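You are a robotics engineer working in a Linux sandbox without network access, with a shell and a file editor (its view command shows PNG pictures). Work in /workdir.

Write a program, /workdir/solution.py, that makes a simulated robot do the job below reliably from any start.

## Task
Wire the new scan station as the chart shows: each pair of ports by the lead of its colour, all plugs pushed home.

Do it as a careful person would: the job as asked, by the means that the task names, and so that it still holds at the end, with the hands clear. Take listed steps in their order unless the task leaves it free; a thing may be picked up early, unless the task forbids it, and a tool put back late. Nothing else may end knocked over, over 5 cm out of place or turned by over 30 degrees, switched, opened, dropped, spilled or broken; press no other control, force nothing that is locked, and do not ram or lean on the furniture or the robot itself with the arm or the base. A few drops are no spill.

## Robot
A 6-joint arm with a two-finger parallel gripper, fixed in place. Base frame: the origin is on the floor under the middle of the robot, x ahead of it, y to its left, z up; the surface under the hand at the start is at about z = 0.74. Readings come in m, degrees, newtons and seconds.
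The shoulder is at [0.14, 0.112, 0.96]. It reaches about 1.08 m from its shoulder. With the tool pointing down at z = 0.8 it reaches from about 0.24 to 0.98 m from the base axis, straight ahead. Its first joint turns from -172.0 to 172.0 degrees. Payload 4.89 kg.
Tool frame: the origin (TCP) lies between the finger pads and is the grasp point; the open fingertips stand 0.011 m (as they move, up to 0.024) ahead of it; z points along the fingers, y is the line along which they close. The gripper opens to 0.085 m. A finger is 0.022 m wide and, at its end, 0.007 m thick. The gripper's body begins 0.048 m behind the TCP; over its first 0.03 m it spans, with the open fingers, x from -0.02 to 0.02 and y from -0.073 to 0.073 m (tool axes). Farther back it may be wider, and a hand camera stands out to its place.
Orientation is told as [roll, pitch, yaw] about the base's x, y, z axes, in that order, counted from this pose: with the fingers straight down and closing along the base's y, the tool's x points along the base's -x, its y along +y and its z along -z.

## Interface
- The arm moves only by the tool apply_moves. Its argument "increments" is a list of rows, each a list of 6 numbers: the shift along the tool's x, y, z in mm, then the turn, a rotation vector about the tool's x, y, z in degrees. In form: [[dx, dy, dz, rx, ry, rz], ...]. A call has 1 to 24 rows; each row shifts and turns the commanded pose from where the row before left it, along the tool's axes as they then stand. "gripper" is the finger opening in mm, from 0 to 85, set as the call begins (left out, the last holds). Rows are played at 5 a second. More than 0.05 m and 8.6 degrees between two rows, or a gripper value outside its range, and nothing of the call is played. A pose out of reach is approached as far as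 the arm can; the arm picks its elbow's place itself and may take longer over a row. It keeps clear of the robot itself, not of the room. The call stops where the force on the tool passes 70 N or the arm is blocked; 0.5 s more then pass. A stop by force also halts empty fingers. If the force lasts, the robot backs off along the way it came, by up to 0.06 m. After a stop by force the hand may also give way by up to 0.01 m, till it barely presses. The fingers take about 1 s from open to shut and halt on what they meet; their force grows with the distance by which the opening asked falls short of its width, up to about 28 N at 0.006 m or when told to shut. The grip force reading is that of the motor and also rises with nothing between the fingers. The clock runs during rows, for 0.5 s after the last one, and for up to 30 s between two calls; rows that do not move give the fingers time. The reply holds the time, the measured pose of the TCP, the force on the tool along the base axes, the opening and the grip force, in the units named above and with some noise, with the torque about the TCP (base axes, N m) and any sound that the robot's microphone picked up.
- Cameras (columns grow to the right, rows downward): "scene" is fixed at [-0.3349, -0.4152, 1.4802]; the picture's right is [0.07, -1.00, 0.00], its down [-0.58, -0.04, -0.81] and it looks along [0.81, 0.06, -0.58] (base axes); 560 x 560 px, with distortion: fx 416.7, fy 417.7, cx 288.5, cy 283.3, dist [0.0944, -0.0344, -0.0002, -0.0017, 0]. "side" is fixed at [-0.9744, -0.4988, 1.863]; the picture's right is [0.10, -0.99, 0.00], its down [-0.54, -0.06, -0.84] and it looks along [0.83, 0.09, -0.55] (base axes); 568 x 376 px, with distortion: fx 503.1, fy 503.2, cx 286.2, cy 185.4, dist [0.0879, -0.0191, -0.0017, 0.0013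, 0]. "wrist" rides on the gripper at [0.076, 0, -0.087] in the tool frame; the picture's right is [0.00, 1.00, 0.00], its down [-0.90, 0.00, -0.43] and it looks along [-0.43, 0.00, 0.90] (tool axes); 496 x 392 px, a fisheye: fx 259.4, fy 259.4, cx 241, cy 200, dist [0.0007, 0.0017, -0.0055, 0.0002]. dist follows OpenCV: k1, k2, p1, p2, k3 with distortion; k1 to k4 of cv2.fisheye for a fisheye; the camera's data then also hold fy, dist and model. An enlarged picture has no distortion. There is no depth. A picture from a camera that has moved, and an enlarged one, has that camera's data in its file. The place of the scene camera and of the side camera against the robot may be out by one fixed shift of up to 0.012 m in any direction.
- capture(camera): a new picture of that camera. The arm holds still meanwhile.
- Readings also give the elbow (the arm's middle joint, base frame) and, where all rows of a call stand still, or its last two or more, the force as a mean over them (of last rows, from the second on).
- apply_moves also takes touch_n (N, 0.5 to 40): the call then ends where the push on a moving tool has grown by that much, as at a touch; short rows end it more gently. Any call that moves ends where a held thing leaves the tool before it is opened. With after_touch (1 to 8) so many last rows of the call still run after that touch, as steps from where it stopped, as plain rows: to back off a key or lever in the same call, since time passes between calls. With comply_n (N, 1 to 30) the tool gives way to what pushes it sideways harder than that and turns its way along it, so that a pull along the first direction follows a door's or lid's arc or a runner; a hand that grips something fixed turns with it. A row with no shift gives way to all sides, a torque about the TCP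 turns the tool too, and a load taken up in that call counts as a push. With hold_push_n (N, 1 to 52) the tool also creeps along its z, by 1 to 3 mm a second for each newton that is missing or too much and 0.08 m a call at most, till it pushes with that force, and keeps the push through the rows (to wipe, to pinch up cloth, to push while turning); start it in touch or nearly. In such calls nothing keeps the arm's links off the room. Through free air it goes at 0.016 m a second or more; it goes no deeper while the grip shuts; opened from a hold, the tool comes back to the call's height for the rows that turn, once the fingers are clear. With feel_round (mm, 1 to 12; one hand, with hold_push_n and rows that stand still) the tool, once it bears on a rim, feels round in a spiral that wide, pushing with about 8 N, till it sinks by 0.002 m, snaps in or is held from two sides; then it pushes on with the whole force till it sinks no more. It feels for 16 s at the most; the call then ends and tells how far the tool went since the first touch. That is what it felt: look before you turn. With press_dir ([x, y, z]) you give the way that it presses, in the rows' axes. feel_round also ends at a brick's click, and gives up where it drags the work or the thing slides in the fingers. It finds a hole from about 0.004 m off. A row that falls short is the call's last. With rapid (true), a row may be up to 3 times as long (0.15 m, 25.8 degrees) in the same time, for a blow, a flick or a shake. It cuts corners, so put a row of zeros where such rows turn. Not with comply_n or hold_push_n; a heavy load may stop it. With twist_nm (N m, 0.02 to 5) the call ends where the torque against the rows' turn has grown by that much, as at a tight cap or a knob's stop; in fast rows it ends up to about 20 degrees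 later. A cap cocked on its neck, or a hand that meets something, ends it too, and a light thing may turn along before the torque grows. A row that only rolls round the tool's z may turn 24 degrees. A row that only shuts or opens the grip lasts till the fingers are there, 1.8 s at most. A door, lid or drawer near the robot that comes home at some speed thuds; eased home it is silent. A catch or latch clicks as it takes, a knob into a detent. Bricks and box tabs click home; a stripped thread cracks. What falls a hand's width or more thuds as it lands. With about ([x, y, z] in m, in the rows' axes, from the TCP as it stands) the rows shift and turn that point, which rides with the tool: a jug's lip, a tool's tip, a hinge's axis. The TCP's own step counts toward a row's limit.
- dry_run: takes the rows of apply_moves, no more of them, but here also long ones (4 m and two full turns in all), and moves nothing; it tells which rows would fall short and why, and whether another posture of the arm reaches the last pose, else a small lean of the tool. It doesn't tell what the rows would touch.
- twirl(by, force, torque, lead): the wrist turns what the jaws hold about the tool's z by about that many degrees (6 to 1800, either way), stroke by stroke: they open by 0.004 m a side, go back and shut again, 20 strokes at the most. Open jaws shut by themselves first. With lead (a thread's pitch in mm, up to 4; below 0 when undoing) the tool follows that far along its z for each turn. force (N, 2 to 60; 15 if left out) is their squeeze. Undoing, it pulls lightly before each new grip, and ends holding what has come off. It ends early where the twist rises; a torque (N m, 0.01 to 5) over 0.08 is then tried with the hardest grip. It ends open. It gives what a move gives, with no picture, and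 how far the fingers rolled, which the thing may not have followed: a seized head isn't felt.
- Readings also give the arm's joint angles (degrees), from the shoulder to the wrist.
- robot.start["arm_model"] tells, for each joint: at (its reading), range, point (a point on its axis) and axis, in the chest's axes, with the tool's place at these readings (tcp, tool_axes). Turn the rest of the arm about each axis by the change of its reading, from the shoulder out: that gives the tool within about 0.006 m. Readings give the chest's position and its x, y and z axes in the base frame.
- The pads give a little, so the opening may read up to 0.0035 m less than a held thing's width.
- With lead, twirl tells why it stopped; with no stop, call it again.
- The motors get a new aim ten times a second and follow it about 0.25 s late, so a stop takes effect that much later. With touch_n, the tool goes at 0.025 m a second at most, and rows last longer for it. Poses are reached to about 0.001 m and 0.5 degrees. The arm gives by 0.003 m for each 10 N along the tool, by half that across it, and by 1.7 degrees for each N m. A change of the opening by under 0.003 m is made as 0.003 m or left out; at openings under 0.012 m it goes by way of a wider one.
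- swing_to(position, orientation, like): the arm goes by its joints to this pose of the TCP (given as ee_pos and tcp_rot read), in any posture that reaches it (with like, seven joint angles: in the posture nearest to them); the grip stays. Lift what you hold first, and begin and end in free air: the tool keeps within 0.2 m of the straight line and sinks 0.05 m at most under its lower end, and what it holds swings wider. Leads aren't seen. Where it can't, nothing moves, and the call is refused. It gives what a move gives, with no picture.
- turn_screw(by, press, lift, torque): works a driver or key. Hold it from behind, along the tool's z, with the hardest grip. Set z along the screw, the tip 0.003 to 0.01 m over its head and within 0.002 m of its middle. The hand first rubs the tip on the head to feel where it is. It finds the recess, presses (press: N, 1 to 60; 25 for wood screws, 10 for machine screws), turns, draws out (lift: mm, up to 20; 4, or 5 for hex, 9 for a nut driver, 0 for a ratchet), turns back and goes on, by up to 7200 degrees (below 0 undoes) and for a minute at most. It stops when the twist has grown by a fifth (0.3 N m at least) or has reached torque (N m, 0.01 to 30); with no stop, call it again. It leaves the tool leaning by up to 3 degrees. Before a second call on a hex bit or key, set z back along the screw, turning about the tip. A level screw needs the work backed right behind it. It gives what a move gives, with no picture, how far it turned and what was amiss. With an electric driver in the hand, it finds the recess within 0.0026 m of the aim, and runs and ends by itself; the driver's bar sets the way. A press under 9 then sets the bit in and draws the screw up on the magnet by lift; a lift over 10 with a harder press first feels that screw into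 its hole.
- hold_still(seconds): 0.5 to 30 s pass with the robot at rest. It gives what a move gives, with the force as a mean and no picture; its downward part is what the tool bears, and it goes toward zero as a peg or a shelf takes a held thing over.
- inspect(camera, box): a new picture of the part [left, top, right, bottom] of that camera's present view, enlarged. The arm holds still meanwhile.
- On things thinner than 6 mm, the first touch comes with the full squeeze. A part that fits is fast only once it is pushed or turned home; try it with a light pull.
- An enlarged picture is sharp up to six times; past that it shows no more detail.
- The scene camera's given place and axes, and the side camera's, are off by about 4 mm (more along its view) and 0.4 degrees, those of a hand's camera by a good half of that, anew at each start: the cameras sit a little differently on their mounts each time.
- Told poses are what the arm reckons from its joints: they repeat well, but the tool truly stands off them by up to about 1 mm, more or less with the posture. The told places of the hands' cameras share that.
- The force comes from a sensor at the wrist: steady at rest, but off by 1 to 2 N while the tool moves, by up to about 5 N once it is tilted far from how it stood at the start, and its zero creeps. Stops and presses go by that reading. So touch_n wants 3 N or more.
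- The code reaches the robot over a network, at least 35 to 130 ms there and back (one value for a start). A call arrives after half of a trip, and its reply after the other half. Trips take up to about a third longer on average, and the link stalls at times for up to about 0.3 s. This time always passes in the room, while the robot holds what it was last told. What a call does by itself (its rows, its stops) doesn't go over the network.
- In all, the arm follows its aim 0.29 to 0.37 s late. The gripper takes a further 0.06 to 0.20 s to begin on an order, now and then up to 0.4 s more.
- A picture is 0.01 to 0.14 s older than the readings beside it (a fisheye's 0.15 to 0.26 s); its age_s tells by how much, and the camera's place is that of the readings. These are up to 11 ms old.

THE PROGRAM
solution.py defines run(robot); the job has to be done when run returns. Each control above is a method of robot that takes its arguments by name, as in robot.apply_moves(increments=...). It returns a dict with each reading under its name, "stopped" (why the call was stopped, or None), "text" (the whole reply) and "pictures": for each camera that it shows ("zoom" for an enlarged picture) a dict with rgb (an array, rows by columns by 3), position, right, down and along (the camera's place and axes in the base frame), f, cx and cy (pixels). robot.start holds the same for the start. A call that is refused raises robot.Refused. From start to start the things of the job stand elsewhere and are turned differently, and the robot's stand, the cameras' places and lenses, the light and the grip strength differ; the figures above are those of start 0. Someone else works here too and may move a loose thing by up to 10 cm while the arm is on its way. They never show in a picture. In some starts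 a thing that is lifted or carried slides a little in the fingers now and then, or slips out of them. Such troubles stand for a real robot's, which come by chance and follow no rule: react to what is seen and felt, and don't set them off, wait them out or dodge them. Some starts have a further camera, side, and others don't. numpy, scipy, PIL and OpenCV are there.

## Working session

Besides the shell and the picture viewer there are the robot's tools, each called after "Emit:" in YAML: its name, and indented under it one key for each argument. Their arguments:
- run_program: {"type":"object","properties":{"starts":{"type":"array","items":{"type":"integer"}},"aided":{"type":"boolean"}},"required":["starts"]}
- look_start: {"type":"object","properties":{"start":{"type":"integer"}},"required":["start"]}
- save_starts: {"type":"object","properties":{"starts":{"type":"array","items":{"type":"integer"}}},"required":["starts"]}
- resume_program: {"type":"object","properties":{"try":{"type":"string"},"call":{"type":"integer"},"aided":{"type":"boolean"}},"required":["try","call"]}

Start 0 reads:
time: 0.0
ee_pos: [0.5102, -0.1568, 1.1566]
tcp_rot: [0.0, 0.1, 0.0]
ft_force: [0.0, 0.0, 0.0]
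wrist_torque: [0.0, 0.0, 0.0]
gripper_width: 0.0853
grasp_force: 0.1
joint angles: [-35.5, -4.6, 0.0, 92.4, 87.8, 90.0, -35.5]
elbow: [0.036, 0.0251, 1.3839]
chest position: [0.0, -0.0001, 0.96]
chest axes: [[1.0, -0.0002, 0.0], [0.0002, 1.0, 0.0], [0.0, 0.0, 1.0]]
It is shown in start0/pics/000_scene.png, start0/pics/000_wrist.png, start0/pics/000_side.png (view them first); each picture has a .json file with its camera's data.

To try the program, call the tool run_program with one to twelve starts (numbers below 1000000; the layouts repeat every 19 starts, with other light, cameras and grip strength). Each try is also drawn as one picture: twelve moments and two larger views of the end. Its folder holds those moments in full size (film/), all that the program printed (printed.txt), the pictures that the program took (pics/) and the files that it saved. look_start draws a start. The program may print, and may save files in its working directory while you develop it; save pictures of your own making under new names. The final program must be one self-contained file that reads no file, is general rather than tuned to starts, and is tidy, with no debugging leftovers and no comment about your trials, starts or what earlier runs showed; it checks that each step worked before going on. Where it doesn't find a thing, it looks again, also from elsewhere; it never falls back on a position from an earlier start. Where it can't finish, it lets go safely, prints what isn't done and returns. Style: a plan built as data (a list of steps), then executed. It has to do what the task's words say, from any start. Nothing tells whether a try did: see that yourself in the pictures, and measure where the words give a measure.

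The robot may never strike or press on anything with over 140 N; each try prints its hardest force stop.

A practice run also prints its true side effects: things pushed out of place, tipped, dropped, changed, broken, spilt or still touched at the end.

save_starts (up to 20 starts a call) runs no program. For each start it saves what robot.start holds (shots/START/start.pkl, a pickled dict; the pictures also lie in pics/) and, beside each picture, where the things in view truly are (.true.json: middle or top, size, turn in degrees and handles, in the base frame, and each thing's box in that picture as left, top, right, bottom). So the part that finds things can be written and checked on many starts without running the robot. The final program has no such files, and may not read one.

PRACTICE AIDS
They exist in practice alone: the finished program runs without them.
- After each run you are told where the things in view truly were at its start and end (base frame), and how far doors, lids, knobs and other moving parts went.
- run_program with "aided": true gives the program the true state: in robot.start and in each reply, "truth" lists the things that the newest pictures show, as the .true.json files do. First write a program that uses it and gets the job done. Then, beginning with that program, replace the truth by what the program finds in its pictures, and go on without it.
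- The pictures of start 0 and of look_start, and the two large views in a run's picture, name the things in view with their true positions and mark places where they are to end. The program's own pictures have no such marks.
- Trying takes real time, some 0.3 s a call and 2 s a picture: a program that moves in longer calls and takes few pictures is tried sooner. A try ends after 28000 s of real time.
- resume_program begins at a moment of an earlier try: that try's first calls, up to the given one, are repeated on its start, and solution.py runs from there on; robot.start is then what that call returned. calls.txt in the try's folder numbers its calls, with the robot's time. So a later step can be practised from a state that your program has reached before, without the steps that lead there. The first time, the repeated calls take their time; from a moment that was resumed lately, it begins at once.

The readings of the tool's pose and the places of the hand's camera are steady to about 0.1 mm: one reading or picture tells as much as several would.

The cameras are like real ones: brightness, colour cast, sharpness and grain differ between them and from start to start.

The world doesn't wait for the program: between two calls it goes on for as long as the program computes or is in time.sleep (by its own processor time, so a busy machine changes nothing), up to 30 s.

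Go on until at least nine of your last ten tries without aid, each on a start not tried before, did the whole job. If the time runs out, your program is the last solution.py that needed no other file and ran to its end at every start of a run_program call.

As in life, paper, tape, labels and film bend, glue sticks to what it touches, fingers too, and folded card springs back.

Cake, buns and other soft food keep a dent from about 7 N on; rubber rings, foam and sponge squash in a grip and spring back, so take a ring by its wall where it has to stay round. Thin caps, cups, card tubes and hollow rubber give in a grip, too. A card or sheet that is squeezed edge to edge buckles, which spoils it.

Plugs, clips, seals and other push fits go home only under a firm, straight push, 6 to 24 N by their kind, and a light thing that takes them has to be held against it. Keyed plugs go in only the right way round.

```bash
cd /workdir; ls -laR . | head -50; cat start0/pics/*.json; nproc; free -g; python3 -c "import numpy, scipy, cv2, PIL; print(numpy.__version__, scipy.__version__, cv2.__version__, PIL.__version__)"
```

```text
.:
total 16
drwxr-xr-x  4 agent agent 4096 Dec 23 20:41 .
drwxr-xr-x 22 root  root  4096 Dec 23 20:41 ..
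drwxr-xr-x  2 agent agent 4096 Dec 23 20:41 pics
drwxr-xr-x  3 agent agent 4096 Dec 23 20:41 start0

./pics:
total 8
drwxr-xr-x 2 agent agent 4096 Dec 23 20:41 .
drwxr-xr-x 4 agent agent 4096 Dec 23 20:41 ..

./start0:
total 12
drwxr-xr-x 3 agent agent 4096 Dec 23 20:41 .
drwxr-xr-x 4 agent agent 4096 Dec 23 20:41 ..
drwxr-xr-x 2 agent agent 4096 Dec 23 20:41 pics

./start0/pics:
total 1032
drwxr-xr-x 2 agent agent   4096 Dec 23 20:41 .
drwxr-xr-x 3 agent agent   4096 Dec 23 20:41 ..
-rw-r--r-- 1 agent agent    280 Jan  1  1970 000_scene.json
-rw-r--r-- 1 agent agent 376622 Jan  1  1970 000_scene.png
-rw-r--r-- 1 agent agent    277 Jan  1  1970 000_side.json
-rw-r--r-- 1 agent agent 331033 Jan  1  1970 000_side.png
-rw-r--r-- 1 agent agent    273 Jan  1  1970 000_wrist.json
-rw-r--r-- 1 agent agent 323917 Jan  1  1970 000_wrist.png
{"position": [-0.3349, -0.4152, 1.4802], "right": [0.0711, -0.9975, 0.0], "down": [-0.5804, -0.0414, -0.8133], "along": [0.8112, 0.0579, -0.5819], "f": 416.7, "cx": 288.5, "cy": 283.3, "fy": 417.7, "dist": [0.0944, -0.0344, -0.0002, -0.0017, 0], "model": "radial", "age_s": 0.103}{"position": [-0.9744, -0.4988, 1.863], "right": [0.1039, -0.9946, 0.0], "down": [-0.5435, -0.0568, -0.8375], "along": [0.8329, 0.087, -0.5465], "f": 503.1, "cx": 286.2, "cy": 185.4, "fy": 503.2, "dist": [0.0879, -0.0191, -0.0017, 0.0013, 0], "model": "radial", "age_s": 0.123}{"position": [0.4347, -0.1578, 1.2425], "right": [0.0014, 1.0, -0.0014], "down": [0.9034, -0.0007, 0.4288], "along": [0.4288, -0.0019, -0.9034], "f": 259.4, "cx": 241.0, "cy": 200.0, "fy": 259.4, "dist": [0.0007, 0.0017, -0.0055, 0.0002], "model": "fisheye", "age_s": 0.21}2
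               total        used        free      shared  buff/cache   available
Mem:               3           0           3           0           0           3
Swap:              0           0           0
2.3.5 1.16.1 4.12.0 12.3.0
```

View /workdir/start0/pics/000_scene.png

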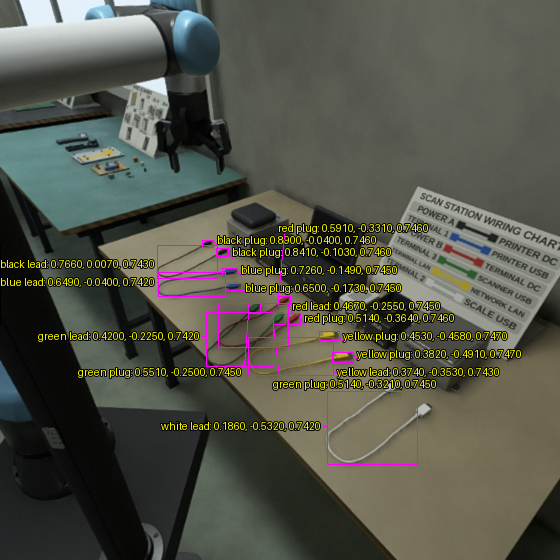

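View /workdir/start0/pics/000_wrist.png

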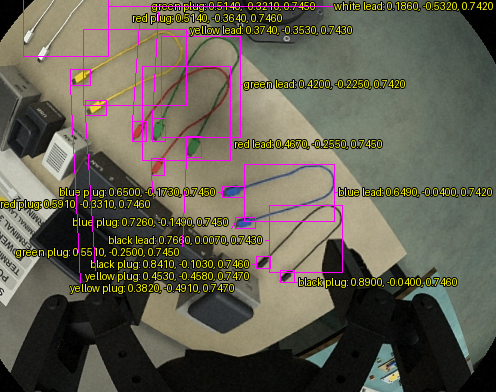

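View /workdir/start0/pics/000_side.png

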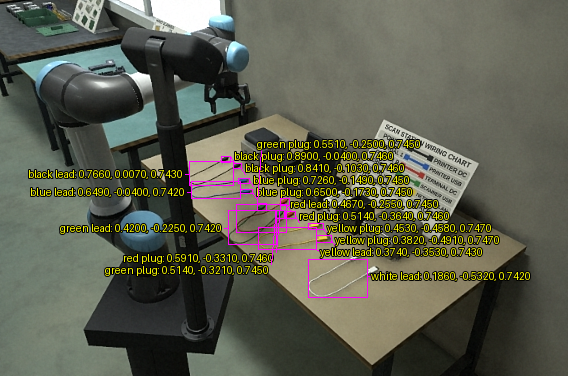

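Emit:
save_starts:
  starts: [0,1,2,3,4,5,6,7,8,9,10,11,12,13,14,15,16,17,18]

```text
shots/0: start.pkl, pics/000_scene.true.json, pics/000_wrist.true.json, pics/000_side.true.json
shots/1: start.pkl, pics/000_scene.true.json, pics/000_wrist.true.json, pics/000_side.true.json
shots/2: start.pkl, pics/000_scene.true.json, pics/000_wrist.true.json, pics/000_side.true.json
shots/3: start.pkl, pics/000_scene.true.json, pics/000_wrist.true.json, pics/000_side.true.json
shots/4: start.pkl, pics/000_scene.true.json, pics/000_wrist.true.json, pics/000_side.true.json
shots/5: start.pkl, pics/000_scene.true.json, pics/000_wrist.true.json, pics/000_side.true.json
shots/6: start.pkl, pics/000_scene.true.json, pics/000_wrist.true.json, pics/000_side.true.json
shots/7: start.pkl, pics/000_scene.true.json, pics/000_wrist.true.json, pics/000_side.true.json
shots/8: start.pkl, pics/000_scene.true.json, pics/000_wrist.true.json, pics/000_side.true.json
shots/9: start.pkl, pics/000_scene.true.json, pics/000_wrist.true.json, pics/000_side.true.json
shots/10: start.pkl, pics/000_scene.true.json, pics/000_wrist.true.json, pics/000_side.true.json
shots/11: start.pkl, pics/000_scene.true.json, pics/000_wrist.true.json, pics/000_side.true.json
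shots/12: start.pkl, pics/000_scene.true.json, pics/000_wrist.true.json, pics/000_side.true.json
shots/13: start.pkl, pics/000_scene.true.json, pics/000_wrist.true.json, pics/000_side.true.json
shots/14: start.pkl, pics/000_scene.true.json, pics/000_wrist.true.json, pics/000_side.true.json
shots/15: start.pkl, pics/000_scene.true.json, pics/000_wrist.true.json, pics/000_side.true.json
shots/16: start.pkl, pics/000_scene.true.json, pics/000_wrist.true.json, pics/000_side.true.json
shots/17: start.pkl, pics/000_scene.true.json, pics/000_wrist.true.json, pics/000_side.true.json
shots/18: start.pkl, pics/000_scene.true.json, pics/000_wrist.true.json, pics/000_side.true.json
```

```bash
cd /workdir; ls shots/0 shots/0/pics; python3 -c "
import pickle,json
s=pickle.load(open('shots/0/start.pkl','rb'))
for k,v in s.items():
    if k!='pictures': print(k,':',v)
for c,p in s['pictures'].items():
    print(c,{k:(v if k!='rgb' else v.shape) for k,v in p.items()})
"; cat shots/0/pics/000_scene.true.json; echo; cat shots/0/pics/000_wrist.true.json
```

```text
shots/0:
pics
start.pkl

shots/0/pics:
000_scene.json
000_scene.png
000_scene.true.json
000_side.json
000_side.png
000_side.true.json
000_wrist.json
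000_wrist.png
000_wrist.true.json
stopped : None
text : time: 0.0
ee_pos: [0.5102, -0.1568, 1.1566]
tcp_rot: [0.0, 0.1, 0.0]
ft_force: [0.0, 0.0, 0.0]
wrist_torque: [0.0, 0.0, 0.0]
gripper_width: 0.0853
grasp_force: 0.1
joint angles: [-35.5, -4.6, 0.0, 92.4, 87.8, 90.0, -35.5]
elbow: [0.036, 0.0251, 1.3839]
chest position: [0.0, -0.0001, 0.96]
chest axes: [[1.0, -0.0002, 0.0], [0.0002, 1.0, 0.0], [0.0, 0.0, 1.0]]
time : 0.0
ee_pos : [0.5102, -0.1568, 1.1566]
tcp_rot : [0.0, 0.1, 0.0]
ft_force : [0.0, 0.0, 0.0]
wrist_torque : [0.0, 0.0, 0.0]
gripper_width : 0.0853
grasp_force : 0.1
joint angles : [-35.5, -4.6, 0.0, 92.4, 87.8, 90.0, -35.5]
elbow : [0.036, 0.0251, 1.3839]
chest position : [0.0, -0.0001, 0.96]
chest axes : [[1.0, -0.0002, 0.0], [0.0002, 1.0, 0.0], [0.0, 0.0, 1.0]]
arm_model : {'at': [-35.52, -4.58, 0.0, 92.39, 87.78, 90.04, -35.5], 'range': [[-170.0, 170.0], [-95.0, 112.0], [0.0, 0.0], [2.0, 164.0], [-66.0, 273.0], [-170.0, 170.0], [-175.0, 175.0]], 'point': [[0.06, 0.0, 0.0], [0.1402, 0.1123, 0.0], [0.1402, 0.1123, 0.0], [0.0365, 0.0254, 0.4236], [0.3553, -0.2022, 0.4386], [0.4291, -0.0988, 0.4386], [0.5104, -0.1569, 0.3385]], 'axis': [[0.0, 0.0, 1.0], [0.581, 0.8139, 0.0], [0.0, 0.0, 0.0], [0.581, 0.8139, 0.0], [-0.581, -0.8139, 0.0], [-0.8139, 0.581, 0.0006], [-0.0009, -0.0002, -1.0]], 'slides': [False, False, False, False, False, False, False], 'tcp': [0.5102, -0.157, 0.1965], 'tool_axes': [[-1.0, 0.0004, 0.0009], [0.0004, 1.0, -0.0002], [-0.0009, -0.0002, -1.0]]}
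scene {'position': array([-0.3349, -0.4152,  1.4802]), 'right': array([ 0.0711, -0.9975,  0.    ]), 'down': array([-0.5804, -0.0414, -0.8133]), 'along': array([ 0.8112,  0.0579, -0.5819]), 'f': 416.7, 'cx': 288.5, 'cy': 283.3, 'fy': 417.7, 'dist': array([ 0.0944, -0.0344, -0.0002, -0.0017,  0.    ]), 'model': 'radial', 'age_s': 0.103, 'rgb': (560, 560, 3)}
wrist {'position': array([ 0.4347, -0.1578,  1.2425]), 'right': array([ 0.0014,  1.    , -0.0014]), 'down': array([ 9.034e-01, -7.000e-04,  4.288e-01]), 'along': array([ 0.4288, -0.0019, -0.9034]), 'f': 259.4, 'cx': 241.0, 'cy': 200.0, 'fy': 259.4, 'dist': array([ 0.0007,  0.0017, -0.0055,  0.0002]), 'model': 'fisheye', 'age_s': 0.21, 'rgb': (392, 496, 3)}
side {'position': array([-0.9744, -0.4988,  1.863 ]), 'right': array([ 0.1039, -0.9946,  0.    ]), 'down': array([-0.5435, -0.0568, -0.8375]), 'along': array([ 0.8329,  0.087 , -0.5465]), 'f': 503.1, 'cx': 286.2, 'cy': 185.4, 'fy': 503.2, 'dist': array([ 0.0879, -0.0191, -0.0017,  0.0013,  0.    ]), 'model': 'radial', 'age_s': 0.123, 'rgb': (376, 568, 3)}
{"time_s": 0.0, "things": [{"name": "black lead", "centre": [0.766, 0.007, 0.743], "corners": [[0.725, 0.079, 0.742], [0.687, 0.04, 0.742], [0.824, -0.089, 0.746], [0.873, -0.027, 0.746]], "top_z": 0.746, "box": [157, 245, 217, 278]}, {"name": "black plug", "centre": [0.89, -0.04, 0.746], "size": [0.013, 0.013, 0.048], "yaw": -128.0, "tilt": 90, "foot_top_z": [0.74, 0.753], "box": [202, 240, 213, 247]}, {"name": "black plug", "centre": [0.841, -0.103, 0.746], "size": [0.013, 0.013, 0.048], "yaw": -128.0, "tilt": 90, "foot_top_z": [0.74, 0.753], "box": [216, 248, 228, 256]}, {"name": "blue lead", "centre": [0.649, -0.04, 0.742], "corners": [[0.598, 0.021, 0.742], [0.643, -0.153, 0.745], [0.719, -0.128, 0.745], [0.65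, 0.044, 0.742]], "top_z": 0.745, "box": [158, 272, 225, 296]}, {"name": "blue plug", "centre": [0.726, -0.149, 0.745], "size": [0.018, 0.011, 0.047], "yaw": -162.0, "tilt": 90, "foot_top_z": [0.74, 0.751], "box": [222, 268, 237, 275]}, {"name": "blue plug", "centre": [0.65, -0.173, 0.745], "size": [0.018, 0.011, 0.047], "yaw": -162.0, "tilt": 90, "foot_top_z": [0.74, 0.751], "box": [225, 283, 241, 290]}, {"name": "red lead", "centre": [0.467, -0.255, 0.745], "corners": [[0.398, -0.205, 0.746], [0.497, -0.35, 0.746], [0.574, -0.318, 0.746], [0.43, -0.178, 0.746]], "top_z": 0.747, "box": [218, 303, 288, 347]}, {"name": "red plug", "centre": [0.591, -0.331, 0.746], "size": [0.013, 0.013, 0.048], "yaw": -129.0, "tilt": 90, "foot_top_z": [0.74, 0.753], "box": [278, 296, 290, 305]}, {"name": "red plug", "centre": [0.514, -0.364, 0.746], "size": [0.013, 0.013, 0.048], "yaw": -130.0, "tilt": 90, "foot_top_z": [0.74, 0.753], "box": [287, 313, 300, 324]}, {"name": "green lead", "centre": [0.42, -0.225, 0.742], "corners": [[0.368, -0.161, 0.742], [0.339, -0.212, 0.742], [0.495, -0.311, 0.745], [0.532, -0.24, 0.745]], "top_z": 0.745, "box": [206, 312, 273, 366]}, {"name": "green plug", "centre": [0.551, -0.25, 0.745], "size": [0.018, 0.011, 0.047], "yaw": -119.0, "tilt": 90, "foot_top_z": [0.74, 0.751], "box": [248, 303, 260, 313]}, {"name": "green plug", "centre": [0.514, -0.321, 0.745], "size": [0.018, 0.011, 0.047], "yaw": -118.0, "tilt": 90, "foot_top_z": [0.74, 0.751], "box": [273, 313, 285, 324]}, {"name": "yellow lead", "centre": [0.374, -0.353, 0.743], "corners": [[0.321, -0.289, 0.742], [0.374, -0.469, 0.747], [0.444, -0.436, 0.747], [0.376, -0.269, 0.742]], "top_z": 0.747, "box": [248, 337, 333, 375]}, {"name": "yellow plug", "centre": [0.453, -0.458, 0.747], "size": [0.016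, 0.014, 0.051], "yaw": -159.0, "tilt": 90, "foot_top_z": [0.74, 0.754], "box": [319, 331, 339, 340]}, {"name": "yellow plug", "centre": [0.382, -0.491, 0.747], "size": [0.016, 0.014, 0.051], "yaw": -162.0, "tilt": 90, "foot_top_z": [0.74, 0.754], "box": [332, 352, 353, 362]}, {"name": "white lead", "centre": [0.186, -0.532, 0.742], "corners": [[0.114, -0.491, 0.742], [0.226, -0.638, 0.745], [0.286, -0.585, 0.745], [0.159, -0.454, 0.742]], "top_z": 0.745, "box": [327, 391, 417, 464]}]}
{"time_s": 0.0, "things": [{"name": "black lead", "centre": [0.766, 0.007, 0.743], "corners": [[0.725, 0.079, 0.742], [0.687, 0.04, 0.742], [0.824, -0.089, 0.746], [0.873, -0.027, 0.746]], "top_z": 0.746, "box": [269, 205, 342, 272]}, {"name": "black plug", "centre": [0.89, -0.04, 0.746], "size": [0.013, 0.013, 0.048], "yaw": -128.0, "tilt": 90, "foot_top_z": [0.74, 0.753], "box": [280, 270, 294, 282]}, {"name": "black plug", "centre": [0.841, -0.103, 0.746], "size": [0.013, 0.013, 0.048], "yaw": -128.0, "tilt": 90, "foot_top_z": [0.74, 0.753], "box": [256, 256, 270, 268]}, {"name": "blue lead", "centre": [0.649, -0.04, 0.742], "corners": [[0.598, 0.021, 0.742], [0.643, -0.153, 0.745], [0.719, -0.128, 0.745], [0.65, 0.044, 0.742]], "top_z": 0.745, "box": [244, 164, 334, 221]}, {"name": "blue plug", "centre": [0.726, -0.149, 0.745], "size": [0.018, 0.011, 0.047], "yaw": -162.0, "tilt": 90, "foot_top_z": [0.74, 0.751], "box": [235, 217, 255, 228]}, {"name": "blue plug", "centre": [0.65, -0.173, 0.745], "size": [0.018, 0.011, 0.047], "yaw": -162.0, "tilt": 90, "foot_top_z": [0.74, 0.751], "box": [222, 186, 244, 197]}, {"name": "red lead", "centre": [0.467, -0.255, 0.745], "corners": [[0.398, -0.205, 0.746], [0.497, -0.35, 0.746], [0.574, -0.318, 0.746], [0.43, -0.178, 0.746]], "top_z": 0.747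, "box": [142, 66, 230, 160]}, {"name": "red plug", "centre": [0.591, -0.331, 0.746], "size": [0.013, 0.013, 0.048], "yaw": -129.0, "tilt": 90, "foot_top_z": [0.74, 0.753], "box": [151, 158, 164, 175]}, {"name": "red plug", "centre": [0.514, -0.364, 0.746], "size": [0.013, 0.013, 0.048], "yaw": -130.0, "tilt": 90, "foot_top_z": [0.74, 0.753], "box": [132, 121, 146, 141]}, {"name": "green lead", "centre": [0.42, -0.225, 0.742], "corners": [[0.368, -0.161, 0.742], [0.339, -0.212, 0.742], [0.495, -0.311, 0.745], [0.532, -0.24, 0.745]], "top_z": 0.745, "box": [161, 36, 240, 137]}, {"name": "green plug", "centre": [0.551, -0.25, 0.745], "size": [0.018, 0.011, 0.047], "yaw": -119.0, "tilt": 90, "foot_top_z": [0.74, 0.751], "box": [186, 136, 201, 157]}, {"name": "green plug", "centre": [0.514, -0.321, 0.745], "size": [0.018, 0.011, 0.047], "yaw": -118.0, "tilt": 90, "foot_top_z": [0.74, 0.751], "box": [152, 118, 165, 141]}, {"name": "yellow lead", "centre": [0.374, -0.353, 0.743], "corners": [[0.321, -0.289, 0.742], [0.374, -0.469, 0.747], [0.444, -0.436, 0.747], [0.376, -0.269, 0.742]], "top_z": 0.747, "box": [83, 29, 186, 105]}, {"name": "yellow plug", "centre": [0.453, -0.458, 0.747], "size": [0.016, 0.014, 0.051], "yaw": -159.0, "tilt": 90, "foot_top_z": [0.74, 0.754], "box": [85, 100, 106, 115]}, {"name": "yellow plug", "centre": [0.382, -0.491, 0.747], "size": [0.016, 0.014, 0.051], "yaw": -162.0, "tilt": 90, "foot_top_z": [0.74, 0.754], "box": [70, 69, 90, 85]}, {"name": "white lead", "centre": [0.186, -0.532, 0.742], "corners": [[0.114, -0.491, 0.742], [0.226, -0.638, 0.745], [0.286, -0.585, 0.745], [0.159, -0.454, 0.742]], "top_z": 0.745, "box": [23, -41, 108, 56]}]}
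```

```bash
cd /workdir; mkdir -p tmp; python3 -c "
from PIL import Image
import numpy as np
for c in ['scene','wrist']:
  for j in range(0,19,6):
    ims=[Image.open(f'shots/{i}/pics/000_{c}.png') for i in range(j,min(j+6,19))]
    W=max(i.width for i in ims);H=max(i.height for i in ims)
    o=Image.new('RGB',(W*3,H*2))
    for k,i in enumerate(ims): o.paste(i,((k%3)*W,(k//3)*H))
    o.save(f'tmp/{c}{j}.png')
    print([i.size for i in ims])
Image.open('shots/0/pics/000_scene.png').resize((1680,1680),Image.LANCZOS).save('tmp/a.png')
"
```

```text
[(560, 560), (560, 560), (560, 560), (560, 560), (560, 560), (560, 560)]
[(560, 560), (560, 560), (560, 560), (560, 560), (560, 560), (560, 560)]
[(560, 560), (560, 560), (560, 560), (560, 560), (560, 560), (560, 560)]
[(560, 560)]
[(496, 392), (496, 392), (496, 392), (496, 392), (496, 392), (496, 392)]
[(496, 392), (496, 392), (496, 392), (496, 392), (496, 392), (496, 392)]
[(496, 392), (496, 392), (496, 392), (496, 392), (496, 392), (496, 392)]
[(496, 392)]
```

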